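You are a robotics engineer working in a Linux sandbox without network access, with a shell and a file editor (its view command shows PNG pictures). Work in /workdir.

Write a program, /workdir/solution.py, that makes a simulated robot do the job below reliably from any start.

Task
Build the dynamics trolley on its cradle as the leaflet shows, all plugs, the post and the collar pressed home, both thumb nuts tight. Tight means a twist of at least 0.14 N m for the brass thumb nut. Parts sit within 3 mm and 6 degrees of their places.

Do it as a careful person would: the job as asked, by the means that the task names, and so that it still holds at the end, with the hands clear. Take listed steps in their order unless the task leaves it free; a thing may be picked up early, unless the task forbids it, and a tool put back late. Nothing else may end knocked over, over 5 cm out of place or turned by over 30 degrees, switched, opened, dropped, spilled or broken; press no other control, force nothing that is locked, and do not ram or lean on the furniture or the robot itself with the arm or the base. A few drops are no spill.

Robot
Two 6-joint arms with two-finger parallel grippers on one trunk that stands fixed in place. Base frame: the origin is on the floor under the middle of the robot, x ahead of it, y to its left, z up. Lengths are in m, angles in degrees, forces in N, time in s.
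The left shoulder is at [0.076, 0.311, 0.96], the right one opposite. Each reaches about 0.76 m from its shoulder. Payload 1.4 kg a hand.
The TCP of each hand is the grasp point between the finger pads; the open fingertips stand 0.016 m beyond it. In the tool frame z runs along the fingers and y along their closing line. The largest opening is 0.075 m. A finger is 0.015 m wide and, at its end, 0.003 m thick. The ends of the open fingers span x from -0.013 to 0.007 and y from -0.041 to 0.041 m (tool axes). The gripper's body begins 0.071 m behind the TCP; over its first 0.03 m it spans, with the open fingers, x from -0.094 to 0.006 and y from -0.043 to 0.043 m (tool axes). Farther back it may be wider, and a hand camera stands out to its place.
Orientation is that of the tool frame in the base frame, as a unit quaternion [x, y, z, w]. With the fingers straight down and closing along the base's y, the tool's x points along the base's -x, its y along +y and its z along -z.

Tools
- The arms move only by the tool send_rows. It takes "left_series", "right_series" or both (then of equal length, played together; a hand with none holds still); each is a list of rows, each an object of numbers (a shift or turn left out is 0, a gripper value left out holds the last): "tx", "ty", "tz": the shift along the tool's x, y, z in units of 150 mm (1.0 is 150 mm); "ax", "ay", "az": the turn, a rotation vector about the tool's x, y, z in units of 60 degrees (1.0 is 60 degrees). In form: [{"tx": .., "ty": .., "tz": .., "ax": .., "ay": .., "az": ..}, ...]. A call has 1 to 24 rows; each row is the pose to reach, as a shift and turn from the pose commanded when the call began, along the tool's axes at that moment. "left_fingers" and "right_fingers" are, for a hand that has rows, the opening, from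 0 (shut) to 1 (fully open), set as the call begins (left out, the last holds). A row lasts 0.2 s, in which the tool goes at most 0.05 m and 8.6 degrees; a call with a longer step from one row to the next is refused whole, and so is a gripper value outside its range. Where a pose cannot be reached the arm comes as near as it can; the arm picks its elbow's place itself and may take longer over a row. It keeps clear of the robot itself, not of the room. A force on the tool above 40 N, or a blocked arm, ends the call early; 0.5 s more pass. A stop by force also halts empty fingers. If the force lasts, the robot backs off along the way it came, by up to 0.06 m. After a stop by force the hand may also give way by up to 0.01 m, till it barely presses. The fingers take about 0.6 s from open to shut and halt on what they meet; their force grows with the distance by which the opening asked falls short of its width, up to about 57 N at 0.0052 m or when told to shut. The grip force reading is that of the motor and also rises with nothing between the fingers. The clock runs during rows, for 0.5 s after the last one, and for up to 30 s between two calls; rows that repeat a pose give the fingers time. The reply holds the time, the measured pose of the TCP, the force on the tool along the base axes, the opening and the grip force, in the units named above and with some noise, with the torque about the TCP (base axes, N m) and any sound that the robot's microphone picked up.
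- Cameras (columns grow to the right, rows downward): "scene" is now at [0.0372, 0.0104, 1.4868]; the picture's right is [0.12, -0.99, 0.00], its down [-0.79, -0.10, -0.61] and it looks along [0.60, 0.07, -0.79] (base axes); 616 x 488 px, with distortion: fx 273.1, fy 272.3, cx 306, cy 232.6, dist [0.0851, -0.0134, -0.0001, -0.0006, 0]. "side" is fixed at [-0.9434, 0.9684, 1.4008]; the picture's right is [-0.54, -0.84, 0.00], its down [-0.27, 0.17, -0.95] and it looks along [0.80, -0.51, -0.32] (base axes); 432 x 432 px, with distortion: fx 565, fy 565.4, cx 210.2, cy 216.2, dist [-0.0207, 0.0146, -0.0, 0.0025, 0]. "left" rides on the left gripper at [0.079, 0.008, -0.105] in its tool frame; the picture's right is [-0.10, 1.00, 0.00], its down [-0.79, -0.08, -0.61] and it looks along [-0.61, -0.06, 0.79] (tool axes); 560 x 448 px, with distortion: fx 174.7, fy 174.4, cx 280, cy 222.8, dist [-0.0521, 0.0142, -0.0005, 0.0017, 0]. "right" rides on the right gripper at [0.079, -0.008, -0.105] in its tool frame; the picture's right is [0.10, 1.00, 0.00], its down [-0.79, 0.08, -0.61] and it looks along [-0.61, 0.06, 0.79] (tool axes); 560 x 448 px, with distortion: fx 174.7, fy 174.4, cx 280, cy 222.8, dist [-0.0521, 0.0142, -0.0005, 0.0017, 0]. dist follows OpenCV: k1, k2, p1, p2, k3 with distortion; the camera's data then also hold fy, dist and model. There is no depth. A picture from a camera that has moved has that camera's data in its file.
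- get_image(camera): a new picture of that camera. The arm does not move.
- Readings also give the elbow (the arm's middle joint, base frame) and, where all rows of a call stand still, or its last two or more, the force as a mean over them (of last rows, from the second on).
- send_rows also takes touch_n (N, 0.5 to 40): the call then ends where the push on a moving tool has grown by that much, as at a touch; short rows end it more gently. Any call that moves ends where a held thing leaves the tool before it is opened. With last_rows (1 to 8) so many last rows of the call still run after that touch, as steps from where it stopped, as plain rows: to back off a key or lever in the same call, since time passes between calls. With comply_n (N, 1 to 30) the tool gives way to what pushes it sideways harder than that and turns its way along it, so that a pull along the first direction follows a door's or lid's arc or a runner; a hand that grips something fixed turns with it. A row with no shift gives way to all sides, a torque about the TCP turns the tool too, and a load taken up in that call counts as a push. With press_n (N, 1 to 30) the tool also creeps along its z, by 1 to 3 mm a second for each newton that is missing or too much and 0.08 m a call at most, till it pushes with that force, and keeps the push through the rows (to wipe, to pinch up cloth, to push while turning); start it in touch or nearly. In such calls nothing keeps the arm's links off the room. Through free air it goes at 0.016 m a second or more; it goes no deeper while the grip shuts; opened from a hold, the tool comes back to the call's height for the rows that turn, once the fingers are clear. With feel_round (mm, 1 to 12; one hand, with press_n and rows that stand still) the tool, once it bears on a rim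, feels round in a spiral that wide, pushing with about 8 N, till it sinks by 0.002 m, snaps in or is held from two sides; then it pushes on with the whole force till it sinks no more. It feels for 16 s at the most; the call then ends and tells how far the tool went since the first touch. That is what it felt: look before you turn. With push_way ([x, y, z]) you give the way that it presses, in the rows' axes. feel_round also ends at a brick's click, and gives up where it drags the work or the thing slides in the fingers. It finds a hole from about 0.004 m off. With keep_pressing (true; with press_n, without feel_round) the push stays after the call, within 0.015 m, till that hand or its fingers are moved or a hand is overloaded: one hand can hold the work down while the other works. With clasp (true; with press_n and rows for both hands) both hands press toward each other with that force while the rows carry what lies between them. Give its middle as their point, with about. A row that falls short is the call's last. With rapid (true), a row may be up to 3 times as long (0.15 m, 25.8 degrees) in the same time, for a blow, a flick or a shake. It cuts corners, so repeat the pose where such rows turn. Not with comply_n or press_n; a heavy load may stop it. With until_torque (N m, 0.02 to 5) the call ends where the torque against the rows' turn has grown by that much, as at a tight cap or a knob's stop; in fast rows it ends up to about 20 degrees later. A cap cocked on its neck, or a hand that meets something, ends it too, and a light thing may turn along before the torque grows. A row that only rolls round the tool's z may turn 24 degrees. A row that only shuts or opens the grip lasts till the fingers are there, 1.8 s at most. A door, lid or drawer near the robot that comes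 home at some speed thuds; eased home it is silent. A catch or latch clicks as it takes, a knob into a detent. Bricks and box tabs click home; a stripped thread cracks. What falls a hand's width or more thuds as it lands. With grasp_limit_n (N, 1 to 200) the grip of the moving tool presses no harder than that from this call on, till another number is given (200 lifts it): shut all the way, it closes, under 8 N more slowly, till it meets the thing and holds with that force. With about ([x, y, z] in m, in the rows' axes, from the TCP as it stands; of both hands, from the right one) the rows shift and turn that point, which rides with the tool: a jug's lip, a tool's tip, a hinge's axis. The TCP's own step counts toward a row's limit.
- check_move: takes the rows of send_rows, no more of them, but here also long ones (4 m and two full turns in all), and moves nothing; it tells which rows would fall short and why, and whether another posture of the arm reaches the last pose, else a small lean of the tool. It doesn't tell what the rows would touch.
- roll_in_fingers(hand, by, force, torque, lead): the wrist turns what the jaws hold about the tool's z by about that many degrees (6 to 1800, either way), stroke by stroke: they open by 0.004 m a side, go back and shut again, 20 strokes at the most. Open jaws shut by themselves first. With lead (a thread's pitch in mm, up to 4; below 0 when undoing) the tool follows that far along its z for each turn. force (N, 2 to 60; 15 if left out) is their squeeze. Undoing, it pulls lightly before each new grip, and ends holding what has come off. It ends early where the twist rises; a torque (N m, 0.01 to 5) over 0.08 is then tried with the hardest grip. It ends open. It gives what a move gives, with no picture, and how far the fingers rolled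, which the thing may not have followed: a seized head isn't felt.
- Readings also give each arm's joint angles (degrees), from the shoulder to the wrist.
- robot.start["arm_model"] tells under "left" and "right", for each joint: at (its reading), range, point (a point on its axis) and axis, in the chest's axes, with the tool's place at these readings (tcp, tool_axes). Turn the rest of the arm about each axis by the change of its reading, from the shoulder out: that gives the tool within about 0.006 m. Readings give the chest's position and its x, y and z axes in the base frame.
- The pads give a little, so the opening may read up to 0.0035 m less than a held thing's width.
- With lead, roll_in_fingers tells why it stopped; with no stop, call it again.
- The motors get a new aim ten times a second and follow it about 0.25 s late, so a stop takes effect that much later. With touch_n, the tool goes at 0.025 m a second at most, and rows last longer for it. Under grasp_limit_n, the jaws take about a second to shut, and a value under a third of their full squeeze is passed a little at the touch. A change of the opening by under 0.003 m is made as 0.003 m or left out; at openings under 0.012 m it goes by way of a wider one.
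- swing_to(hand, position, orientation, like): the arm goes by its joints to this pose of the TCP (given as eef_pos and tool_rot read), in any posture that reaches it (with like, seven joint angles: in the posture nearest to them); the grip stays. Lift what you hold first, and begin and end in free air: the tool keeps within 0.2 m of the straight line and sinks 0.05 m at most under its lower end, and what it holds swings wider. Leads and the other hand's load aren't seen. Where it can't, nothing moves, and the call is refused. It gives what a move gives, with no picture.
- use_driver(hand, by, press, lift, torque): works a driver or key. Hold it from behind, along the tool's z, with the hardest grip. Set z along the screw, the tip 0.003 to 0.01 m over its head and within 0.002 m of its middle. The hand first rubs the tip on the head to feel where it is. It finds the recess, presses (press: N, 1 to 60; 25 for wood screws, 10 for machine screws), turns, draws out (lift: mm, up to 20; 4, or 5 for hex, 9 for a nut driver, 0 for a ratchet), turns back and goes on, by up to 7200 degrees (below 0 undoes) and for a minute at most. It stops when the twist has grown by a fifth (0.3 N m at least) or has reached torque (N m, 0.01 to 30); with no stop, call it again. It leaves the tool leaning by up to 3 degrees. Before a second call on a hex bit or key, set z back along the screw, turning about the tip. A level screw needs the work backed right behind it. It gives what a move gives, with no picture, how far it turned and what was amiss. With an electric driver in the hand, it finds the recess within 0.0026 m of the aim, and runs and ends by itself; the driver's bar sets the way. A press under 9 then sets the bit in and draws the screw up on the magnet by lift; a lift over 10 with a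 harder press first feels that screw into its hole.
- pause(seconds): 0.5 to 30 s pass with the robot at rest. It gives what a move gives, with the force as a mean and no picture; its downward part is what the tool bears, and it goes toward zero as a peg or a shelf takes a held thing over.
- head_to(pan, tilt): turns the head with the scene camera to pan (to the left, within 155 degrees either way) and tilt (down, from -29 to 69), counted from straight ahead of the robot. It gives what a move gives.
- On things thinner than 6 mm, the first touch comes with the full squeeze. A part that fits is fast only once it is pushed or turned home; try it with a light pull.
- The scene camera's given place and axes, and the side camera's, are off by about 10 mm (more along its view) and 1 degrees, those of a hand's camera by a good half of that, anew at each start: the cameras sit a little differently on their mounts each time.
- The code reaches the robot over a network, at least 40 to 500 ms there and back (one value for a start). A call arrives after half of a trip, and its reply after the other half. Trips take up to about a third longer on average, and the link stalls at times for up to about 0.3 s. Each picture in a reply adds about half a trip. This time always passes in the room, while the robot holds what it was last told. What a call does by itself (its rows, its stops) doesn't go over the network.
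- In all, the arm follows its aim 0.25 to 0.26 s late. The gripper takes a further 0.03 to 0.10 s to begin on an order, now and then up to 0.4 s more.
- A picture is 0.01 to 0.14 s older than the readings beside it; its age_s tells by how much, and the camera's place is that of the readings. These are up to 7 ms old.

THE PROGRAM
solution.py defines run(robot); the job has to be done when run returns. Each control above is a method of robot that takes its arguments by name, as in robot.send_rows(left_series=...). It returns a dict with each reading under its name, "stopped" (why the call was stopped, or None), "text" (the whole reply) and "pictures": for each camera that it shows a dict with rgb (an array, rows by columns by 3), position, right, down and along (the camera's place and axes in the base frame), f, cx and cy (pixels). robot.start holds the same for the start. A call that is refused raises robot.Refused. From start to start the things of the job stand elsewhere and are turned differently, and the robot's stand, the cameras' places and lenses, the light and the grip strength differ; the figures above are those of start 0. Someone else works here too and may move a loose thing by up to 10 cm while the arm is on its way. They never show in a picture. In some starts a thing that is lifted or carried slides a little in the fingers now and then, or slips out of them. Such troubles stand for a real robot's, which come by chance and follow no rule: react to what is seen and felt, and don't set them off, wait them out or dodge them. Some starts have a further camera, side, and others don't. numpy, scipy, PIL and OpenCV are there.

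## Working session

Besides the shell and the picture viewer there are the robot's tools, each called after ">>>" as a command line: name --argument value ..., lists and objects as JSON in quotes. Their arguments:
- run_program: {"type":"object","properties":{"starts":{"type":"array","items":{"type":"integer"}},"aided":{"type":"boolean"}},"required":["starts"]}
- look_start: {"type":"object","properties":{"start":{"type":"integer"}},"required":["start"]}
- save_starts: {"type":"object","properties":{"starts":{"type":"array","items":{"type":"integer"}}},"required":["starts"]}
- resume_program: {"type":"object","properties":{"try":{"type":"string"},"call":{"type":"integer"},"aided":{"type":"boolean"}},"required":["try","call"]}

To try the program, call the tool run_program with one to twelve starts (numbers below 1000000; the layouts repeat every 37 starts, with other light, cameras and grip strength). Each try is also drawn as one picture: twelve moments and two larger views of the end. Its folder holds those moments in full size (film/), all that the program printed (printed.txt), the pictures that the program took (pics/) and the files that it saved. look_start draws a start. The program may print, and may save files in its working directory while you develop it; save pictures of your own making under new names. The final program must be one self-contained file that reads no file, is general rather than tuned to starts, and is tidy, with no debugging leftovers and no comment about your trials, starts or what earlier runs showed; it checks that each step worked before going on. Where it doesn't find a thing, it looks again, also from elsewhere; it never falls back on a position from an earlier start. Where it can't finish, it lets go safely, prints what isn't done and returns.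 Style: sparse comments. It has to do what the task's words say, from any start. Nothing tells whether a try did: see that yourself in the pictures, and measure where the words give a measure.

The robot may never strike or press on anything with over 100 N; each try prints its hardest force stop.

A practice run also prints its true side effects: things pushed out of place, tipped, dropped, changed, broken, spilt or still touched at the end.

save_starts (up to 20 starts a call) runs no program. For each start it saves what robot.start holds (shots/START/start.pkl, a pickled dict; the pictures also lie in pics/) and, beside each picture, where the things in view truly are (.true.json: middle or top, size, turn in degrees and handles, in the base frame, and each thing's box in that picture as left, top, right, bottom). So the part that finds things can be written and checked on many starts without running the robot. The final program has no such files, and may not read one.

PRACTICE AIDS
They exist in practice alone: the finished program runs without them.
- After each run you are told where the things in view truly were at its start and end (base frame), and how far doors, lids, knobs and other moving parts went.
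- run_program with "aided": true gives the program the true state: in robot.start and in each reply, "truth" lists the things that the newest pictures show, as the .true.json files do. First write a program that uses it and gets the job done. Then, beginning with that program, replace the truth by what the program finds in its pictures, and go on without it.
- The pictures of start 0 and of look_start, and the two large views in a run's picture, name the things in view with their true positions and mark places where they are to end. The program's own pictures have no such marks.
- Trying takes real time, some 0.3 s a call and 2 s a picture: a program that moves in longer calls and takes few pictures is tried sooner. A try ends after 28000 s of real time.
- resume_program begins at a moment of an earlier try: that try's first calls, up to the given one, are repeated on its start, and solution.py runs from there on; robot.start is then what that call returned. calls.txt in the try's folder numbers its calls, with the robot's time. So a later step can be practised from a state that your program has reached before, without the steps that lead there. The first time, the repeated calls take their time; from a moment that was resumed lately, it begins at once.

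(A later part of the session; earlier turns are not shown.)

```bash
cd /workdir && cat src/j_build.py
```

```text
class Handler(Planner):
    """Picks parts up, passes them on and lays them down."""

    def holder(self, part):
        return part.parent if part.parent in self.hands else None

    def grip_on(self, part):
        hand = part.parent
        return Grip(hand, inv(part.local), hand.width)

    def way_out(self, hand, tool, width):
        """An opening, and the direction in which the open fingers get clear most freely."""
        options, back = [], -tool[:3, 2]
        inward = unit((hand.chain.points[0] - tool[:3, 3]) * (1, 1, 0))
        for play, way in itertools.product((PLAY, PLAY + 4, PLAY + 10), unit(np.array([EZ, EZ + back, back, back + 0.6 * inward]))):
            opening = min(max(width + play, 13), 75)
            tools = np.array([at(*way * d) @ tool for d in range(0, 46, 5)])
            gaps = self.gaps(tools, hand_points(hand.name, opening), 7)
            options.append((gaps.min() + 0.5 * gaps.mean() + 0.3 * min(hand.room(tools).min(), 8), opening, way))
        return max(options, key=lambda option: option[0])[1:]

    def let_go(self, hand):
        hand.held = None
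        opening, way = self.way_out(hand, hand.pose, max(hand.width, hand.opening - PLAY))
        self.relax(hand, opening)
        self.slide(hand, at(*way * 40) @ hand.pose, 8)

    def back_off(self, hand, part):
        """Leaves a part to the other hand."""
        hand.held = None
        self.relax(hand, max(hand.width + PLAY, hand.opening, 13))
        self.slide(hand, hand.pose @ at(z=-35 - stand_off(part, Grip(hand, inv(part.pose) @ hand.pose, 0))), 8)

    def shut(self, hand, part, width, squeeze):
        self.relax(hand, 0, grasp_limit_n=squeeze)
        hand.width, hand.emptied = width, False
        for _ in range(3):
            if hand.opening > width + 1:
                self.relax(hand)
        if not self.grips_something(hand) or hand.opening > width + 2:
            part.missed.append(part.middle)
            raise Trouble(f'the {hand.name} fingers missed the {part.name}')

    @staticmethod
    def grips_something(hand):
        return hand.opening > hand.width - 4.5 and not (hand.emptied and hand.opening < 3)

    def advance(self, part, grip, way, distance):
        """Lines the open fingers up with a part, and goes along the way to that distance from the grip."""
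        hand, tool, slack = grip.hand, part.pose @ grip.pose, 2.5 if distance else 1.2
        near = at(*way * ((hand.pose - tool)[:3, 3] @ way)) @ tool
        self.settle(hand, near, apply(near, (0, 0, 12)), spread((slack, slack, 2 * slack), 1.25 * slack), 3)
        self.slide(hand, at(*way * distance) @ tool, 6, free=False)

    def close_on(self, part, grip, way):
        hand, tool = grip.hand, part.pose @ grip.pose
        part.failed.append(grip.pose)
        self.advance(part, grip, way, 0)
        for slack in (spread((0.9, 0.9, 0.8), 1.5), spread(2.2, 3.5)):
            if self.settle(hand, tool, apply(tool, (0, 0, 12)), slack, 4) * slack[0] > 2.2:
                self.relax(hand)
            if np.abs((tool - hand.pose) @ (0, 0, 12, 1)).max() < 3.4 and angle(tool, hand.pose) < 6:
                break
        else:
            raise Trouble(f'the {hand.name} fingers do not get to the {part.name}')
        self.shut(hand, part, grip.width, 200)
        part.failed.pop()
        hand.held = part

    def approach(self, part, grip):
        """Brings the open fingers close to a part that stands still and makes sure that it is there; returns their way out."""
        hand, tool = grip.hand, part.pose @ grip.pose
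        opening, way = self.way_out(hand, tool, grip.width)
        near = min(stand_off(part, grip, way @ tool[:3, :3]), 38)
        self.travel(hand, at(*way * (near + 25)) @ tool, opening)
        score = self.look(hand, *self.surroundings(part), part).get(part, 0)
        if score >= part.kind.shows:
            self.advance(part, grip, way, near)
            if self.look(hand, *self.surroundings(part), part).get(part, score) > score - 0.45:
                return way
        raise Trouble(f'the {part.name} is not where it was')

    def grasp(self, part, grip):
        self.close_on(part, grip, self.approach(part, grip))
        part.loosen(spread((0.4, 0.4, 0.1), (0.3, 0.3, 1)))
        self.look(grip.hand, *self.surroundings(part), part)
        part.rested, part.slid = part.pose, False
        part.attach(grip.hand)
        part.loosen(spread(0.25, 0.7))
        self.draw_out(part)
        self.slide(grip.hand, at(z=32) @ grip.hand.pose, 6, free=False)
        part.loosen(spread((0.5, 0.1, 0.5), (0.3, 1.5, 0.3)), grip.hand.pose)

    def draw_out(self, part):
        """Lifts a plug that was pressed in vain by a little. If it holds back or the trolley comes along, it is set down again."""
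        hand, start, seat = self.holder(part), self.holder(part).pose, part.carrier.pose @ part.place
        if not part.forced or norm((part.pose - seat)[:3, 3]) > 25:
            return
        self.slide(hand, at(z=part.travel + 6) @ start, 4, free=False)
        saved = self.belief.save()
        self.chassis.loosen(spread((2, 2, 5), (3, 3, 1)))
        self.look(hand, *self.family(self.cradle))
        dragged = (part.carrier.pose @ part.place - seat)[2, 3] > 4
        self.belief.restore(saved)
        part.forced = part.stuck = dragged or (hand.pose - start)[2, 3] < 0.5 * (part.travel + 6)
        if part.stuck:
            self.slide(hand, start, 4, free=False)
            self.chassis.loosen(spread((1.5, 1.5, 1), (0.7, 0.7, 1)))
            raise Trouble(f'the {part.name} is stuck')

    def shift_board(self, way, whim):
        """Slides the emptied board over the table by the stand in its middle."""
        knob, board = self.knob, self.knob.parent
        hand, (poses, widths, costs, *_) = self.nearest_hands(knob.middle)[0], knob.kind.grips
        stand = Stand(self, hand, knob, knob.pose, poses, widths, 24, 1)
        stand.costs[hand.room(at(*way) @ stand.tools) < 8] = np.inf
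        chosen = stand.choice(costs + whim * self.belief.random.random(len(costs)), 1)
        if not chosen:
            raise Trouble('no hand can shift the board')
        grip = Grip(hand, inv(knob.pose) @ stand.best(chosen[0])[1], widths[chosen[0]])
        self.close_on(knob, grip, self.approach(knob, grip))
        start, lead = hand.pose, 0
        try:
            for _ in range(4):
                self.slide(hand, at(*way + lead) @ start, 6, free=False)
                short = (way - (hand.pose - start)[:3, 3]) * (1, 1, 0)
                if norm(short) < 8:
                    break
                lead = np.clip(lead + short, -40, 40)
            self.relax(hand)
        finally:
            moved = (hand.pose - start)[:3, 3] * (1, 1, 0)
            board.put(self.table, at(*moved) @ board.local, spread((6, 6, 0.2), (0.05, 0.05, 5)))
        self.let_go(hand)
        self.look_over(hand, board)

    def draw_near(self, card, whim):
        """Draws the card's board closer if the arms are too short to take the card by its faces."""
        poses, widths, *_ = card.kind.grips
        middle, inward = card.parent.pose[:3, 3], -card.parent.pose[:3, 1]
        pulls = [pull for pull in range(20, 140, 10) if (middle + pull * inward)[0] > max(self.table.shape.low[0, 0] + 45, 355)]

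        def room(pull):
            stands = [Stand(self, hand, card, at(*pull * inward) @ card.pose, poses, widths, 32, 1) for hand in self.hands]
            return max(stand.room[stand.costs < np.inf].max(initial=0) for stand in stands)

        if pulls and room(0) < 22:
            self.shift_board(next((pull for pull in pulls if room(pull - 8) > 28), pulls[-1]) * inward, whim)

    def put_back(self, attempt=0):
        """Returns the board to where it stood, if it has been drawn closer."""
        board = self.knob.parent

        def way():
            return (self.cradle.pose @ board.place - board.pose)[:3, 3] * (1, 1, 0)

        if board.place is None:
            return
        if norm(way()) > 15:
            self.shift_board(way(), 0.5 * attempt)
        if norm(way()) > 22:
            raise Trouble('the board is not back in its place')

    def study(self, eyes, part, *others, trust=1):
        """Looks at a held part and at other things, and follows the part if it has slid in the fingers."""
        hand = self.holder(part)
        if not self.grips_something(hand):
            raise Trouble(f'the {part.name} slipped out')
        for eye in eyes:
            self.look(eye, *(body for body in others if body is not eye))
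        swings = (0.4, 0.5, 0.7) if part.kind.pressed else (0.4, 1.5, 4)
        guesses = [(part.local, spread((shift, 0.1, shift), (0.2, swing, 0.2))) for shift, swing in zip((0.15, 2, 5), swings)]
        if part.kind.shows > 0:
            guesses += [(at(z=10) @ turn(EY, a) @ at(z=-10) @ part.local, spread((4, 0.1, 4), (0.2, 10, 0.2))) for a in (-20, 20, -45, 45)]
        if self.locate(part, eyes, guesses, hand.pose, trust) < 0.15 and len(eyes) > 1 and hand.opening < 3:
            hand.emptied = True
            raise Trouble(f'the {part.name} does not show in the fingers')

    @staticmethod
    def widest(part, grip):
        """How far the fingers may open to take a part from the other hand."""
        openings = np.clip(grip.width + PLAY + np.array([9, 6, 3, 0]), 13, 75)
        tools = part.pose @ grip.pose @ np.array([[at(z=-z)] for z in range(0, 41, 8)])
        points = apply(tools, hand_points(grip.hand.name, openings))
        gaps = np.min([body.shape.distance(apply(inv(body.pose), points), 4) for body in (part, part.parent)], (0, 1, 3))
        return openings[np.argmax(gaps > gaps[-1] - 0.2)]

    def hand_over(self, part, grip):
        giver, taker = self.holder(part), grip.hand
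        pose = self.meeting(part, self.grip_on(part), grip)
        if pose is None:
            raise Trouble(f'the hands cannot meet at the {part.name}')
        near, opening = stand_off(part, grip), self.widest(part, grip)
        waiting = grip.pose @ at(z=-25 - near)
        self.travel(giver, pose @ inv(part.local))
        if self.route(taker, taker.joints(pose @ waiting)) is None:
            self.travel(taker, pose @ waiting, opening)
            self.travel(giver, pose @ inv(part.local), shoo=False)
        self.travel(taker, part.pose @ waiting, opening, shoo=False)
        self.study([giver, taker], part, *self.on_table(), *self.hands)
        if self.hands_gap(self.grip_on(part), grip) < 1:
            raise Trouble(f'the {part.name} has slid in the fingers')
        self.advance(part, grip, -taker.pose[:3, 2], near)
        self.study([giver, taker], part, *self.on_table(), *self.hands)
        self.close_on(part, grip, -taker.pose[:3, 2])
        part.loosen(spread(0.3, 1))
        self.look(giver, part)
        self.look(taker, part)
        part.attach(taker)
        self.back_off(giver, part)
        part.loosen(spread(0.3, 1))
        self.study([taker, giver], part)

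    def set_down(self, part):
        """Lays a held part on a free spot of the table."""
        hand, kind = self.holder(part), part.kind
        near = self.table.shape.low[0, 0] + 70
        spots = np.array([(near + x, y, TABLE) for x in range(0, 150, 20) for y in range(-240, 241, 30)], float)
        free = self.gaps(np.eye(4), spots[:, None] + 12 * EZ, 150, [self.table]) - kind.shape.radius
        spots = spots[np.argsort(-np.minimum(free, 40) - 0.03 * hand.side * spots[:, 1])[:8]]
        rests = [rest @ same for rest in resting_poses(kind) for same in kind.same]
        hanging = turn(EY, 180) @ part.local
        rests.append(at(*-apply(hanging, kind.shape.centre) * (1, 1, 0)) @ hanging)
        points, options = np.vstack([self.load_points(hand), hand_points(hand.name, hand.opening + PLAY)]), []
        for rest in rests:
            tool = rest @ inv(part.local)
            tool = at(z=0.5 - apply(tool, points)[:, 2].min()) @ tool
            drop = apply(tool @ part.local, kind.shape.corners)[:, 2].min()
            tools = np.array([at(*spot) @ turn(EZ, yaw) @ tool for spot in spots for yaw in range(0, 360, 20)])
            room = np.minimum(hand.room(tools), hand.room(at(z=40) @ tools))
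            rolls = kind.round and abs(rest[2, 2]) < 0.5
            costs = 0.3 * drop + tool[2, 2] + 3 * (rest is rests[-1]) + 2 * rolls - 0.03 * np.minimum(room, 25)
            options += [(cost, T) for cost, T in zip(costs[room > 6], tools[room > 6])]
        for _, tool in sorted(options, key=lambda option: option[0])[:300]:
            if self.gaps(tool, points, 12, [self.table]) >= 12:
                self.travel(hand, at(z=35) @ tool)
                self.slide(hand, tool, 5, free=False)
                part.attach(self.table)
                return self.let_go(hand)
        raise Trouble(f'there is no room to lay the {part.name} down')


class Fitter(Handler):
    """Sets held parts into their seats."""

    # In N: down, aside and outward.
    PUSHES = ((11, 0, 0), (15, 0, 0), (15, 3, 0), (15, -3, 0), (19, 0, 0), (19, 4, 0), (19, -4, 0), (19, 0, 4), (19, 0, -4),
              (22, 0, 0), (22, 4, 0), (22, -4, 0), (25, 0, 0), (28, 0, 0))

    def watch(self, hand, part, tool, around):
        """Takes the free hand's camera to where it sees a part, held with that tool pose, from another side; returns that hand."""
        other, point = self.other(hand), apply(tool @ part.local, part.shape.centre)
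        self.send(other, [other.aim], 13)
        tools, sights, lengths = self.viewpoints(other, point, 130, 0.03)
        own = unit(point - (tool @ hand.mount)[:3, 3])
        merits = norm(np.cross(sights, own)) * norm(sights[:, :2]) ** 0.5 / lengths
        if part.kind.thin:
            merits *= (sights @ tool[:3, 1]) ** 2
        points = apply(tools, np.vstack([hand_points(other.name, other.opening, False), (-44, 0, -150), (-44, 0, -200)]))
        merits *= (other.side * (points[..., 1] - point[1])).min(1) > -45
        for q in (hand.q, hand.joints(tool)):
            merits *= hand.shape.distance(apply(inv(hand.pose_at(q)), points), 25).min(1) >= 25
            merits *= norm(points[:, :, None] - hand.spheres(q)[8:]).min((1, 2)) > 70
        bodies, found = self.bodies(), []
        wanted = [bodies.index(b) for b in around + [part]]
        for k in np.argsort(-merits)[:min(np.count_nonzero(merits), 300)]:
            q = other.joints(tools[k])
            if (all(norm(sights[k] - sights[j]) > 0.15 for _, j in found)
                    and all(self.arms_gap(other, q, p, 22) >= 22 for p in (hand.q, hand.joints(tool)))
                    and self.clearance(other, [q], 20)[0] >= 20):
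                scene = [(b.shape, tools[k] if b is other else b.pose) for b in bodies]
                outline = Outline(other.picture, tools[k] @ other.camera.local, scene, wanted)
                mine = outline.body == wanted[-1]
                near = ~mine & (norm(outline.points - point) < 60)
                found.append((merits[k] * np.sqrt(mine.sum() * near.sum()) * lengths[k] ** 0.5, k))
< truncated lines 276-345 >
...t)
                if self.lower_home(part):
                    if part.kind.thin:
                        self.centre(part, eyes)
                    return eyes
            self.lift_off(part)
        raise Trouble(f'the {part.name} does not go in')

    def feelers(self, part, way=(0, 0)):
        """Joint moves that take a held part 1 mm up, to the side and along, each of which can be made while it rests on something."""
        J, joints = self.holder(part).jacobian((part.carrier.pose @ part.place)[:3, 3]), np.eye(6)
        up = joints[1] / J[2, 1]
        options = [(joints[j] - up * J[2, j]) * sign for j in (2, 3) for sign in BOTH]
        along = max((move for move in options if J[:2] @ move @ way >= 0),
                    key=lambda move: norm(J[:2] @ move) / (abs(move[1]) * (1 if move[1] * up[1] < 0 else 4) + 0.1))
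        moves = np.array([up, joints[0] / norm(J[:2, 0]), along / norm(J[:2] @ along)])
        return moves, moves[1:] @ J[:2].T

    def sink(self, part, height):
        """Brings a held part to a height with the shoulder alone, which does not go astray at a touch."""
        hand = self.holder(part)
        change = self.feelers(part)[0][0] * (height - self.height(part))
        self.follow(hand, [hand.q + change / 2, hand.q + change], free=False)

    def lift_off(self, part):
        hand = self.holder(part)
        if self.height(part) < part.travel - 7:
            self.slide(hand, at(z=part.travel - self.height(part)) @ hand.pose, 4, free=False)
        self.sink(part, part.travel + 7 + 4 * part.kind.corner.any())
        part.loosen(spread((0.2, 0.05, 0.2), (0.1, 0.5, 0.1)), hand.pose)

    def hovering(self, part, askew):
        """The tool's pose from which the shoulder alone lowers a part to its seat, or askew to it."""
        hand, up = self.holder(part), self.feelers(part)[0][0]
        touching = at(z=part.travel) @ part.carrier.pose @ part.place @ askew @ inv(part.local)
        return hand.pose_at(hand.nearest(touching) + (6 + 2 * part.kind.corner.any()) * up)

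    def line_up(self, part, eyes, trust, askew=np.eye(4)):
        self.slide(self.holder(part), self.hovering(part, askew), 5, free=False)
        self.study(eyes, part, *self.family(self.cradle), trust=trust)

    def lower(self, part, askew=np.eye(4)):
        hand, tool = self.holder(part), self.hovering(part, askew)
        if norm((tool - hand.pose)[:3, 3]) > 4:
            self.slide(hand, tool, 5, free=False)
        self.settle(hand, tool, (tool @ part.local)[:3, 3], spread((0.55, 0.55, 1.8), 1.0), 6)
        self.sink(part, part.travel - 4.5)
        if self.height(part) > part.travel + 7:
            part.local, part.slid = inv(hand.pose) @ at(z=part.travel - self.height(part)) @ part.pose, True
            raise Trouble(f'the {part.name} touches too soon')

    def peck(self, part, eyes):
        """Lowers a part at one place after another, the likeliest first, sweeps it sideways there and yields."""
        hand = self.holder(part)
        outward = unit((part.pose[:3, 3] - hand.chain.points[0]) * (1, 1, 0))
        axes = np.array([outward, np.cross(EZ, outward)])
        places = np.stack(np.mgrid[-9:9.1:0.25, -9:9.1:0.25], -1)
        # The part may have slid along the pads unseen.
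        closing = axes @ unit(hand.pose[:3, 1] * (1, 1, 0))
        part.tries += 1
        odds = fresh = bell(norm(places) / min(0.7 + 0.8 * part.tries, 3.5)) + 0.06 * bell(places @ closing / 1.3) * bell(norm(places) / 4.5)

        def swept(place):
            radial, sideways = np.moveaxis(places - place, -1, 0)
            return 0.8 * bell(radial / part.kind.play) * bell((sideways / 3) ** 3)

        seen = part.local
        for k in range(12):
            if k % 4 == 0:
                self.line_up(part, eyes, k == 0)
                odds, seen = fresh if norm((part.local - seen)[:3, 3]) > 2 else odds, part.local
            best = places.reshape(-1, 2)[cv2.filter2D(odds, -1, swept(0), borderType=cv2.BORDER_CONSTANT).argmax()]
            part.local = at(*-best @ axes @ hand.pose[:3, :3]) @ seen
            self.lower(part)
            odds = odds * (1 - swept(best + (outward @ self.offset(part)[0], 0)))
            self.sweep(part)
            yield
            part.local = seen

    def has_dropped(self, part):
        return self.height(part) < part.travel - (5 if part.kind.pressed else 3.5)

    def sweep(self, part, span=5.5):
        """Bears lightly on a part and draws it to both sides with the first joint alone, till it drops or is held."""
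        hand, (moves, ways) = self.holder(part), self.feelers(part)
        bearing = self.push_aim(hand, -0.8 * EZ, part.pose[:3, 3])

        def draw_to(lead):
            aim = bearing + (lead - start) * moves[1]
            self.send(hand, [(hand.aim + aim) / 2, aim])
            return ways[0] @ self.offset(part)[0][:2]

        start = place = ways[0] @ self.offset(part)[0][:2]
        last = 0
        for way in BOTH:
            lead = place + 2.5 * way
            while span - way * place > 0.4 and abs(lead - place) < 14 and not self.has_dropped(part):
                lead += way * np.clip(span - way * place, 1.2, 2.5)
                place, last = draw_to(lead), way
        if last:
            draw_to(place - 6 * last)

    def square_up(self, block):
        """Takes in that a block lies flat against the pads."""
        side = block.local[:3, np.abs(block.local[1, :3]).argmax()]
        tilt = np.cross(side * np.sign(side[1]), EY)
        A = twist_map(block.local) @ self.belief.between(block, block.parent)
        self.belief.learn(A[3::2], tilt[::2], np.radians([0.15, 0.15]))

    def tip_in(self, part, eyes):
        """Lowers a block with one corner low, draws it along till the walls stop that corner and yields, time after time."""
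        seat, along = part.carrier.pose @ part.place, self.feelers(part)[1][1]
        ahead = np.copysign(1, along @ seat[:2, :2])
        for k, yaw in enumerate((0, 1.2, -1.2, 0, 2.4, -2.4, 3.6, -3.6)):
            askew = at(*-2.2 * ahead) @ turn(EZ, yaw) @ part.kind.rocked(*ahead)
            self.line_up(part, eyes, k < 2, askew)
            self.square_up(part)
            self.lower(part, askew)
            self.zigzag(part, along, 6.5 + k // 3)
            yield

    def zigzag(self, part, along, span, strokes=8):
        hand, (moves, ways) = self.holder(part), self.feelers(part, along)
        start, drag, lag = ways[1] @ self.offset(part)[0][:2], 3.0, 0.0
        for k in range(1, strokes + 1):
            if self.height(part) < part.travel - 4.5:
                break
            way = (-1) ** k
            goal = np.array([2.8 * way, start + span * k / strokes])
            gap = goal - ways @ self.offset(part)[0][:2]
            change = np.array([-5, gap[0] + way * drag, max(gap[1] + lag, 0)]) @ moves
            self.send(hand, [hand.q + hand.bias + change + np.sign(change) * hand.friction(hand.q)] * 2)
            gap = goal - ways @ self.offset(part)[0][:2]
            drag, lag = np.clip(drag + 0.6 * way * gap[0], 0, 12), np.clip(lag + 0.6 * gap[1], -2, 8)

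    def gauge(self, part):
        """The height of a held part over its seat, from a picture, since a load bends the arm beyond its readings.

        It is infinite if the part is beside the seat."""
        hand, saved = self.holder(part), self.belief.save()
        hand.loosen()
        self.look(hand, *self.family(self.cradle))
        shift = self.offset(part)[0]
        self.belief.restore(saved)
        aside = shift @ part.carrier.pose[:3, part.kind.thin:2]
        return shift[2] if norm(aside) < 4 + 2 * part.kind.corner.any() else np.inf

    def has_entered(self, part):
        if part.kind.pressed or self.height(part) > part.travel - 4.5:
            self.push(self.holder(part), -(6 if part.kind.pressed else 2.5) * EZ, part.pose[:3, 3])
        return self.height(part) < part.travel - 2 and self.gauge(part) < part.travel - 2.3

    def slide_home(self, part):
        self.slide(self.holder(part), at(z=-1) @ part.carrier.pose @ part.place @ inv(part.local), 4, free=False)

    def lower_home(self, part):
        """Takes a loose part that has entered down to its seat; returns whether it got there."""
        hand = self.holder(part)
        for again in (False, True):
            self.slide_home(part)
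            if again:
                self.sweep(part)
            self.push(hand, -3 * EZ, part.pose[:3, 3])
            if self.gauge(part) < part.kind.falls + 0.5:
                self.relax(hand)
                return True
        return False

    def centre(self, card, eyes):
        """Shifts the card along its slot till it stands in the middle."""
        hand = self.holder(card)
        for _ in range(5):
            self.study(eyes, card, *self.family(self.cradle))
            if self.lengthwise(card) < 1.2:
                break
            tool = at(z=3) @ card.carrier.pose @ card.place @ inv(card.local)
            self.slide(hand, tool, 4, free=False)
            self.settle(hand, tool, (tool @ card.local)[:3, 3], spread((0.6, 0.6, 2), 2), 3)

    def press_home(self, part):
        hand = self.holder(part)
        other = self.other(hand)
        if self.height(part) > 7:
            self.slide_home(part)
        if np.abs(other.q - other.home).max() > 0.1:
            self.travel(other, other.home, shoo=False)
        # A block would swing in the fingers under a harder push, and is left to the fingertips.
        self.press(hand, part, part.pose[:3, 3], self.PUSHES if part.kind.round else self.PUSHES[:4])
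        if not part.snapped:
            part.loosen(spread((0.7, 0.2, 1.5), (0.3, 2, 0.3)), hand.pose)
            self.study([hand], part, *self.family(self.cradle))
            if not self.is_started(part):
                self.draw_out(part)
                raise Trouble(f'the {part.name} has come out of its seat')
        return [hand]

    def press(self, hand, part, point, pushes):
        """Pushes down on a part, ever harder, till it snaps home. Rocking frees it if it is wedged."""
        outward = unit((point - hand.chain.points[0]) * (1, 1, 0))

        def is_borne(force):
            # The arm counts as blocked when its aim lies too deep; a push that leans outward needs less depth.
            aim = self.push_aim(hand, force, point)
            depth = unstep(inv(hand.chain.pose(hand.q)) @ hand.chain.pose(aim))
            return norm(depth[:3]) < 215 and np.degrees(norm(depth[3:])) < 35 and hand.chain.room(aim, 19) > 1

        part.forced = True
        with contextlib.suppress(Trouble):
            for size, aside, out in pushes:
                forces = [(out + size * slant) * outward + aside * np.cross(EZ, outward) - size * EZ for slant in (0, 0.12, 0.25, -0.15)]
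                force = next(filter(is_borne, forces), None)
                if force is None or part.snapped and size > 11 or norm(hand.force) > 35:
                    break
                self.push(hand, force, point)
        for size in (1.5, 0):
            self.push(hand, -size * EZ, point)

    def poke(self, part, choice):
        """Presses a part that stands in its seat home with the fingertips."""
        top = (part.carrier.pose @ part.place)[:3, 3] + part.kind.shape.high[:, 2].max() * EZ
        opening, options = part.kind.poke, []
        leans = np.array([turn(EZ, yaw) @ turn(EY, 180 - lean) for yaw in range(0, 360, 15) for lean in range(-60, 61, 10)])
        ends = apply(leans, TIPS)
        lowest = np.where(np.abs(ends[:, :1, 2] - ends[:, 1:, 2]) < 1, ends.mean(1), ends[np.arange(len(ends)), ends[..., 2].argmin(1)])
        leans[:, :3, 3] = top - lowest
        for hand in self.hands:
            room = np.minimum(hand.room(leans), hand.room(at(z=30) @ leans))
            tools, room = leans[room > 0], room[room > 0]
            if len(tools):
                gaps = self.gaps(tools, hand_points(hand.name, opening), 5, [part])
                costs = 2 * tools[:, 2, 2] - 0.05 * np.minimum(room, 20) - 0.2 * gaps + 0.002 * norm(top - hand.chain.points[0])
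                costs += 0.1 * np.abs(hand.joints(tools)[:, 5]) + 0.5 * choice * self.belief.random.random(len(costs))
                options += [(cost, hand, T) for cost, T in zip(costs[gaps > 1.5], tools[gaps > 1.5])]
        if not options:
            raise Trouble(f'no fingertip gets at the {part.name}')
        _, hand, tool = min(options, key=lambda option: option[0])
        self.travel(hand, at(z=self.height(part) + 30) @ tool, 25)
        self.look(hand, *self.family(self.cradle))
        top_now = apply(part.pose, part.kind.shape.high[:, 2].max() * EZ)
        if not part.kind.round:
            top_now[:2] += np.clip(top - top_now, -3, 3)[:2]
        tool, point = at(*top_now - top) @ tool, apply(inv(tool), top)
        up = np.eye(6)[1] / hand.jacobian(top_now)[2, 1]
        ready = hand.pose_at(hand.nearest(tool) + 6 * up)
        self.slide(hand, ready, 6, opening=opening)
        self.settle(hand, ready, apply(ready, point), spread((0.8, 0.8, 2), 2.5), 4)
        self.follow(hand, [hand.q - 5 * up, hand.q - 10 * up], free=False)
        self.press(hand, part, apply(hand.pose, point), self.PUSHES)
        self.slide(hand, at(z=35) @ hand.pose, 8, free=False)
        self.relax(hand, 25)
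        return hand

    def review(self, part, eyes):
        """Looks how a part has come to rest at its seat; returns how well it shows."""
        self.chassis.loosen(spread((0.3, 0.3, 0.05), (0.05, 0.05, 0.2)))
        for eye in eyes:
            self.look(eye, *self.surroundings(part))
        guesses = [(part.local, spread((0.7, 0.7, 1.5), 2)), (part.place, spread(0.5, 1)), (part.local, spread(4, 8))]
        return self.locate(part, eyes, guesses[:3 if part.kind.shows > 0 else 2])

    def confirm(self, part, eyes, by_sight):
        """Sees that a part which has been let go is home, and presses it again if it has not snapped.

        With by_sight, a push fit counts as home without a snap if it looks so."""
        stuck, part.stuck = part.stuck, False
        score = 1 if part.snapped or not eyes else self.review(part, eyes)
        for choice in range(3):
            if stuck and not self.is_started(part):
                part.put(part.carrier, at(z=part.travel / 2) @ part.place, spread(1, 1))
            if part.kind.pressed and not part.snapped and self.is_started(part):
                hand = self.poke(part, choice)
                score = 1 if part.snapped else self.review(part, [hand])
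        if part.kind.pressed:
            home = part.snapped or by_sight and self.is_home(part) and score > part.kind.shows
        elif part.kind.thin:
            home = self.is_home(part) and score > 0.3
        else:
            home = self.is_home(part) or score < 0.3
        if not home:
            raise Trouble(f'the {part.name} is not home')
        part.put(part.carrier, part.place, spread(0.4, 0.5))
        part.seated = True
```

```bash
cd /workdir && cat src/l_run.py src/i_plan.py
```

```text
class Builder(Turner):
    """Works through the leaflet and deals with what goes wrong."""

    ATTEMPTS = 9

    def __init__(self, robot):
        super().__init__(robot)
        self.todo = list(STEPS)

    def pick_up(self, part, whim):
        """Takes a part in hand; returns the grips that bring it to its seat."""
        if part.kind.thin and part.parent is self.knob.parent:
            self.draw_near(part, whim)
        _, grips = self.plan(part, None, whim)
        if grips is None:
            part.missed.append(part.middle)
            raise Trouble(f'no grip brings the {part.name} to its place')
        self.grasp(part, grips[0])
        return grips

    def pass_card(self, card, whim):
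        """Passes the card from hand to hand till it can be set in, with a good look before each step."""
        for _ in range(5):
            self.examine(card)
            _, grips = self.plan(card, self.grip_on(card), whim)
            if grips is None:
                break
            if len(grips) > 1:
                self.hand_over(card, grips[1])
            if len(grips) < 3:
                return
        raise Trouble('no grip brings the card to its place')

    def bring(self, part, attempt):
        """Takes a part from wherever it is to its seat; returns the hands that have it in view."""
        whim, grips = 0.5 * min(attempt, 3), None
        if self.holder(part) and not part.kind.thin:
            if attempt % 3 != 2 and not part.slid:
                _, grips = self.plan(part, self.grip_on(part), whim)
            if grips is None:
                self.set_down(part)
        if part.snapped or part.stuck:
            return []
        if not self.holder(part):
            if attempt or not part.found:
                eye = self.refind(part)
                if self.is_home(part) or part.kind.pressed and self.is_started(part) and attempt % 3 != 2:
                    return [eye]
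            grips = self.pick_up(part, whim)
        if part.kind.thin and (grips is None or len(grips) > 1):
            self.pass_card(part, whim)
        else:
            for grip in grips[1:]:
                self.hand_over(part, grip)
            if attempt and part.kind.plug:
                self.examine(part)
        eyes = self.insert(part)
        self.release(part)
        return eyes

    def come_to_rest(self, hand):
        part = hand.held
        if part and part.parent is not hand:
            hand.held = None
        elif part and not self.grips_something(hand):
            hand.held = None
            self.lose(part)
        self.relax(hand)
        if not hand.synced:
            self.swing(hand, hand.q + hand.bias)

    def get_clear(self, hand):
        other, part = self.other(hand), hand.held
        if not part and other.held and norm(hand.pose[:3, 3] - other.pose[:3, 3]) < 150:
            self.back_off(hand, other.held)
        elif part and (part.snapped or part.stuck or part.kind.pressed and self.is_started(part)):
            self.release(part)
        elif self.clearance(hand, [hand.q], 10)[0] < 10:
            if part:
                self.draw_out(part)
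                self.slide(hand, at(z=part.travel + 10) @ hand.pose, 6, free=False)
            else:
                self.let_go(hand)

    def withdraw(self):
        """Gets both hands into free air, whatever they were doing."""
        loaded_first = sorted(self.hands, key=lambda hand: -norm(hand.aim - hand.q))
        empty_first = sorted(self.hands, key=lambda hand: hand.held is not None)
        for action, hands in ((self.come_to_rest, loaded_first), (self.get_clear, empty_first)):
            for hand in hands:
                with contextlib.suppress(Trouble):
                    action(hand)

    def persist(self, what, action):
        """Calls an action with the number of the attempt till it works."""
        for attempt in range(self.ATTEMPTS):
            try:
                if attempt:
                    self.withdraw()
                return action(attempt)
            except FAULTS as trouble:
                print(f'{what.capitalize()}, attempt {attempt + 1}: {trouble}.')
        raise Trouble(f'{what} failed')

    def lean(self, card):
        """Lets the card go in a little aslant, as its slot allows, if the arms are too short to hold it upright there."""
        poses, widths, costs, *_ = card.kind.grips
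        for degrees, hand in itertools.product((0, 1.5, -1.5, 3, -3, 4.5, -4.5), self.hands):
            stand = Stand(self, hand, card, card.carrier.pose @ card.place @ turn(EX, degrees), poses, widths, card.travel + 18, 1)
            stand.costs[stand.room < 4] = np.inf
            if len(stand.choice(costs, 6)) == 6:
                card.place = card.place @ turn(EX, degrees)
                return

    def mount(self, name, carrier, place, travel):
        part = self.current = min((p for p in self.parts if p.name == name and not p.seated), key=lambda p: not p.found)
        part.carrier, part.place, part.travel = next(b for b in self.things if b.name == carrier), place, travel

        if part.kind.thin:
            self.lean(part)

        def fit(attempt):
            if not attempt:
                self.memorise()
            eyes = self.bring(part, attempt) if not part.seated else []
            if not part.seated:
                self.confirm(part, eyes, attempt > 2)
            for eye in eyes[1:]:
                self.travel(eye, eye.home)

        self.persist(f'fitting the {name}', fit)
        if name == 'nut':
            self.persist('tightening the nut', lambda attempt: self.tighten(part))
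        if name == 'clip':
            # A plug can snap in a little aslant, which would show on the card.
            self.persist('pressing the clip flat', lambda attempt: attempt > 1 or self.poke(part, attempt))

    def build(self):
        self.persist('looking round', lambda attempt: self.survey())
        while self.todo:
            self.mount(*self.todo[0])
            del self.todo[0]
        self.persist('putting the board back', self.put_back)
        self.persist('parking the hands', lambda attempt: self.park())

    def give_up(self):
        """Lays down what is held and takes the hands away, as far as that can be done."""
        def lay_down():
            for part in filter(self.holder, self.parts):
                self.set_down(part)

        for action in (self.withdraw, lay_down, self.put_back, self.park):
            try:
                action()
            except FAULTS as trouble:
                print(f'While clearing away: {trouble}.')


def run(robot):
    builder = Builder(robot)
    try:
        builder.build()
    except Trouble as trouble:
        builder.give_up()
        print(f'Stopped: {trouble}. Not done:', ', '.join(name for name, *_ in builder.todo) or 'parking the hands')
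    else:
        print('The trolley is built.')
Grip = collections.namedtuple('Grip', 'hand pose width')
Grips = collections.namedtuple('Grips', 'poses widths costs plain overhangs')
PAD = np.array([(x, 0, z) for x in np.arange(-9.7, 5.6) for z in np.arange(-9.5, 16) if x > -4.5 - (16 - z)])
TIPS = np.array([(-4.7, 0, 16), (5.8, 0, 16)])
PLAY = 7.0


def make_grips(kind):
    """Tool poses in the part's frame with their widths and with costs that grow as the hold gets poorer.

    plain marks a thinned choice; overhangs tell how far beside a plug's pins the pads bear."""
    grips = []
    for frame, half, axes in kind.holds:
        for k, degrees, flip in itertools.product(map('xyz'.index, axes), range(0, 360, 10), BOTH):
            closing = flip * np.eye(3)[k]
            ahead = turn(np.eye(3)[k], degrees)[:3, :3] @ np.eye(3)[k - 1]
            facing = np.eye(4)
            facing[:3, :3] = np.c_[np.cross(closing, ahead), closing, ahead]
            reach = np.abs(ahead) @ half
            depths = np.arange(min(reach + 2.5, 13), max(3 - reach, -13), -0.5)
            points = hand_points('left', 2 * half[k] + 4)
            points = points[(points[:, 2] > -25) | (np.arange(len(points)) % 5 == 0)]
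            for aside in (1, -2, -5, 4) if len(depths) else ():
                tools = facing @ np.array([at(aside, 0, depth - 16) for depth in depths])
                deepest = bisect.bisect(tools, False, key=lambda T: kind.bulk.distance(apply(frame @ T, points), 3).min() > 1.2)
                for n, T in enumerate(tools[deepest::5 if reach < 9 else 7]):
                    pad = apply(T, PAD)
                    pad = pad[(np.abs(pad) <= np.maximum(half, 2.5)).all(1)]
                    if len(pad) >= 17 and kind.bulk.distance(apply(frame @ T, points), 3).min() > 1.2:
                        middle = apply(frame, pad.mean(0))
                        lever = np.cross(middle - kind.shape.centre, frame[:3, k]) * (1, 1, 1 if kind.flips else 0.3)
                        cost = 70 / len(pad) + 0.025 * norm(lever) + 0.05 * abs(aside - 1)
                        plain = degrees % 30 == 0 and aside == 1 and n % 2 == 0
                        grips.append((frame @ T, 2 * half[k], cost, plain, norm(np.maximum(np.abs(middle[:2]) - kind.row, 0))))
    return Grips(*map(np.array, zip(*grips)))


def unlikeness(poses, others):
    """About how far, in mm, the pads lie apart in two poses of the tool."""
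    return (np.abs(poses - others) * (25, 25, 25, 1)).max((-2, -1))


def stand_off(part, grip, back=-EZ):
    """How far the hand has to back away from a grip, along a direction in its own frame, to be clear of the part."""
    points = hand_points(grip.hand.name, 0)
    return next((d for d in range(18, 75, 4) if part.shape.distance(apply(grip.pose, points + d * back), 4).min() >= 4), 75)


class Stand:
    """How well a hand, with each of some grips, gets at a part in a given pose."""

    def __init__(self, cell, hand, part, pose, grips, widths, lift, strain, rocked=False):
        self.cell, self.hand, self.part, self.widths = cell, hand, part, widths
        self.lifts = np.array([at(z=z) for z in np.arange(0, lift + 8, 8.0)])
        self.tools = pose @ part.kind.same @ grips[:, None]
        room = np.minimum(hand.room(self.tools), hand.room(self.lifts[-1] @ self.tools))
        for x, y in itertools.product(BOTH, BOTH) if rocked and part.kind.corner.any() else ():
            room = np.minimum(room, hand.room(self.lifts[-1] @ pose @ part.kind.rocked(x, y) @ inv(pose) @ self.tools) + 3)
        lean = np.degrees(np.arccos(np.clip(-self.tools[..., 2, 2], -1, 1)))
        q = np.nan_to_num(np.degrees(hand.joints(self.tools)))
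        # A leaning tool and a stretched arm both make the hand soft and clumsy.
        costs = strain * ((lean / 40) ** 2 + 0.006 * np.maximum(60 - q[..., 2], 0) ** 2) + np.abs(q[..., 5]) / 300
        costs += 0.12 * np.maximum(16 - room, 0) + np.maximum(5 - room, 0)
        self.costs, self.room = np.where((room > -2) & (lean < 82), costs, np.inf), room
        i, s = np.nonzero(self.costs < np.inf)
        if len(i):
            gaps = cell.gaps(self.tools[i, s], hand_points(hand.name, widths[i] + PLAY, False), 5, [part])
            self.costs[i, s] += np.where(gaps > 0, 0.1 * (5 - gaps), np.inf)
        self.checked = np.zeros(self.costs.shape, bool)

    def best(self, i):
        """The cost and the tool's pose for one grip, after a close check of the clearance."""
        while True:
            s = self.costs[i].argmin()
            if self.checked[i, s] or self.costs[i, s] == np.inf:
                return self.costs[i, s], self.tools[i, s]
            points = hand_points(self.hand.name, self.widths[i] + PLAY)
            gap = self.cell.gaps(self.lifts @ self.tools[i, s], points, 5, [self.part]).min()
            self.costs[i, s] += 0.1 * (5 - gap) ** 2 + 6 * max(1.3 - gap, 0) if gap > 0 else np.inf
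            self.checked[i, s] = True

    def choice(self, extra, count):
        """The best grips here, no two alike."""
        found = []
        for i in np.argsort(self.costs.min(1) + extra):
            if len(found) >= count or self.costs[i].min() == np.inf:
                break
            if (unlikeness(self.tools[found, 0], self.tools[i, 0]) > 5.5).all() and self.best(i)[0] < np.inf:
                found.append(i)
        return found


class Planner(Finder):
    """Chooses the grips that bring a part to its seat, from hand to hand if need be."""

    HANDOVER = 3.0

    def plan(self, part, holding=None, whim=0.0):
        """Returns a cost and the grips in turn. holding is the grip in which the part already is; whim varies the choice."""
        kind, seat = part.kind, part.carrier.pose @ part.place
        poses, widths, costs, plain, overhangs = kind.grips
        costs = costs + whim * self.belief.random.random(len(costs))
        for pose in part.failed:
            costs += unlikeness(poses[:, None], kind.same @ pose).min(1) < 9
        if holding:
            poses, widths = np.r_[poses, [holding.pose]], np.r_[widths, holding.width]
            costs, plain, overhangs = np.r_[costs, 0], np.r_[plain, False], np.r_[overhangs, 0]
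        strain = 1.5 if kind.pressed else 1.0
        seats = {h: Stand(self, h, part, seat, poses, widths, part.travel + 10, strain, True) for h in self.hands}
        for stand in seats.values():
            stand.costs += 0.12 * overhangs[:, None]
        queue, order, starts, best = [], itertools.count(), {}, (np.inf, None)
        if holding:
            best = seats[holding.hand].best(len(poses) - 1)[0], [holding]
            starts[holding.hand] = [(0.0, len(poses) - 1, holding)]
        for hand in () if holding else self.hands:
            pick = Stand(self, hand, part, part.pose, poses, widths, 24, 0.5)

            def start(i):
                cost, tool = pick.best(i)
                return cost + costs[i], i, Grip(hand, inv(part.pose) @ tool, widths[i])

            floor = pick.costs.min(1) + seats[hand].costs.min(1) + costs
            for i in np.argsort(floor):
                if floor[i] < best[0] and start(i)[0] + seats[hand].best(i)[0] < best[0]:
                    best = start(i)[0] + seats[hand].best(i)[0], [start(i)[2]]
            if best[0] > self.HANDOVER + 2:
                starts[hand] = [start(i) for i in pick.choice(costs, 70)]
        if best[0] < self.HANDOVER + 2:
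            return best
        ends = {h: seats[h].choice(costs - 0.12 * overhangs, 90) for h in self.hands}
        least = {h: min([seats[h].best(i)[0] + costs[i] for i in ends[h]], default=np.inf) for h in self.hands}
        rest = {h: self.HANDOVER + min(least[self.other(h)], least[h] + self.HANDOVER + 0.4) for h in self.hands}
        for hand, options in starts.items():
            for cost, i, grip in options:
                heapq.heappush(queue, (cost + rest[hand], next(order), cost, i, [grip], False))
        middle = np.flatnonzero(plain & (costs < 1.6))
        same = kind.same[::2] if kind.round else kind.same
        done = set()
        while queue and queue[0][0] < best[0]:
            _, _, cost, i, chain, last = heapq.heappop(queue)
            grip = chain[-1]
            if not last and ((grip.hand, i) in done or len(done) >= 150):
                continue
            if len(chain) > 1 and (self.hands_gap(*chain[-2:]) < 2.5 or self.meeting(part, *chain[-2:]) is None):
                continue
            if last:
                return cost, chain
            done.add((grip.hand, i))
            taker = self.other(grip.hand)
            others = np.union1d(middle if len(chain) < 3 else [], ends[taker]).astype(int)
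            tools = same @ poses[others, None]
            gaps = self.rough_gaps(grip, taker, tools, widths[others])
            for n, j in enumerate(others):
                for s in np.argsort(-gaps[n])[:3]:
                    if gaps[n, s] > 2.5:
                        total = cost + self.HANDOVER + costs[j] + 0.15 * (8 - gaps[n, s])
                        longer = chain + [Grip(taker, tools[n, s], widths[j])]
                        if j in ends[taker]:
                            whole = total + seats[taker].best(j)[0]
                            heapq.heappush(queue, (whole, next(order), whole, j, longer, True))
                        if len(chain) < 3:
                            heapq.heappush(queue, (total + rest[taker], next(order), total, j, longer, False))
        return best

    @staticmethod
    def rough_gaps(grip, taker, tools, widths):
        """Distances between a hand that grips and the other hand at many poses."""
        gaps = np.full(tools.shape[:2], -1.0)
        n, s = np.nonzero(tools[..., :3, 2] @ grip.pose[:3, 2] < 0.6)
        shape = hand_shape(grip.hand.name, round(grip.width + PLAY / 2))
        for fine, stride in ((False, 1), (True, 7)):
            if len(n):
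                points = hand_points(taker.name, widths[n] + PLAY / 2, fine)[:, ::stride]
                gaps[n, s] = shape.distance(apply(inv(grip.pose) @ tools[n, s], points), 8).min(1)
                n, s = n[gaps[n, s] > 2.5], s[gaps[n, s] > 2.5]
        return gaps

    @staticmethod
    def hands_gap(first, second):
        """The least distance between two hands on one part, as either opens and backs away."""
        backing, least = np.array([at(z=-z) for z in (0, 10, 22, 40)]), 8
        for one, two in ((first, second), (second, first)):
            points = apply(inv(one.pose) @ two.pose @ backing, hand_points(two.hand.name, two.width + PLAY))
            least = min(least, hand_shape(one.hand.name, round(one.width)).distance(points, 8).min())
            if least < 2.5:
                break
        return least

    def meeting(self, part, giver, taker):
        """A pose of the part over the free table at which both hands hold it at ease, or None."""
        random = np.random.default_rng(1)
        poses = np.tile(np.eye(4), (2500, 1, 1))
        poses[:, :3, :3] = Rotation.random(len(poses), random).as_matrix()
        poses[:, :3, 3] = random.uniform((-170, -60, 130), (-100, 60, 260), (len(poses), 3)) + self.cradle.pose[:3, 3] * (1, 0.5, 1)
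        room = np.minimum(giver.hand.room(poses @ giver.pose), taker.hand.room(poses @ taker.pose))
        good = np.flatnonzero(room > 10)
        poses, room = poses[good], room[good]
        for grip in (giver, taker) if len(good) else ():
            room = np.minimum(room, grip.hand.room(poses @ grip.pose @ at(z=-25 - stand_off(part, grip))))
        for k in np.argsort(0.05 * poses[:, 2, 3] - np.minimum(room, 28))[:25]:
            tools = [poses[k] @ grip.pose for grip in (giver, taker)]
            free = min(self.gaps(T, hand_points(grip.hand.name, 75), 25, [part]) for T, grip in zip(tools, (giver, taker)))
            joints = giver.hand.joints(tools[0]), taker.hand.joints(tools[1])
            if room[k] > 10 and free >= 25 and self.arms_gap(giver.hand, *joints, 30, links_only=True) >= 20:
                return poses[k]
        return None
```

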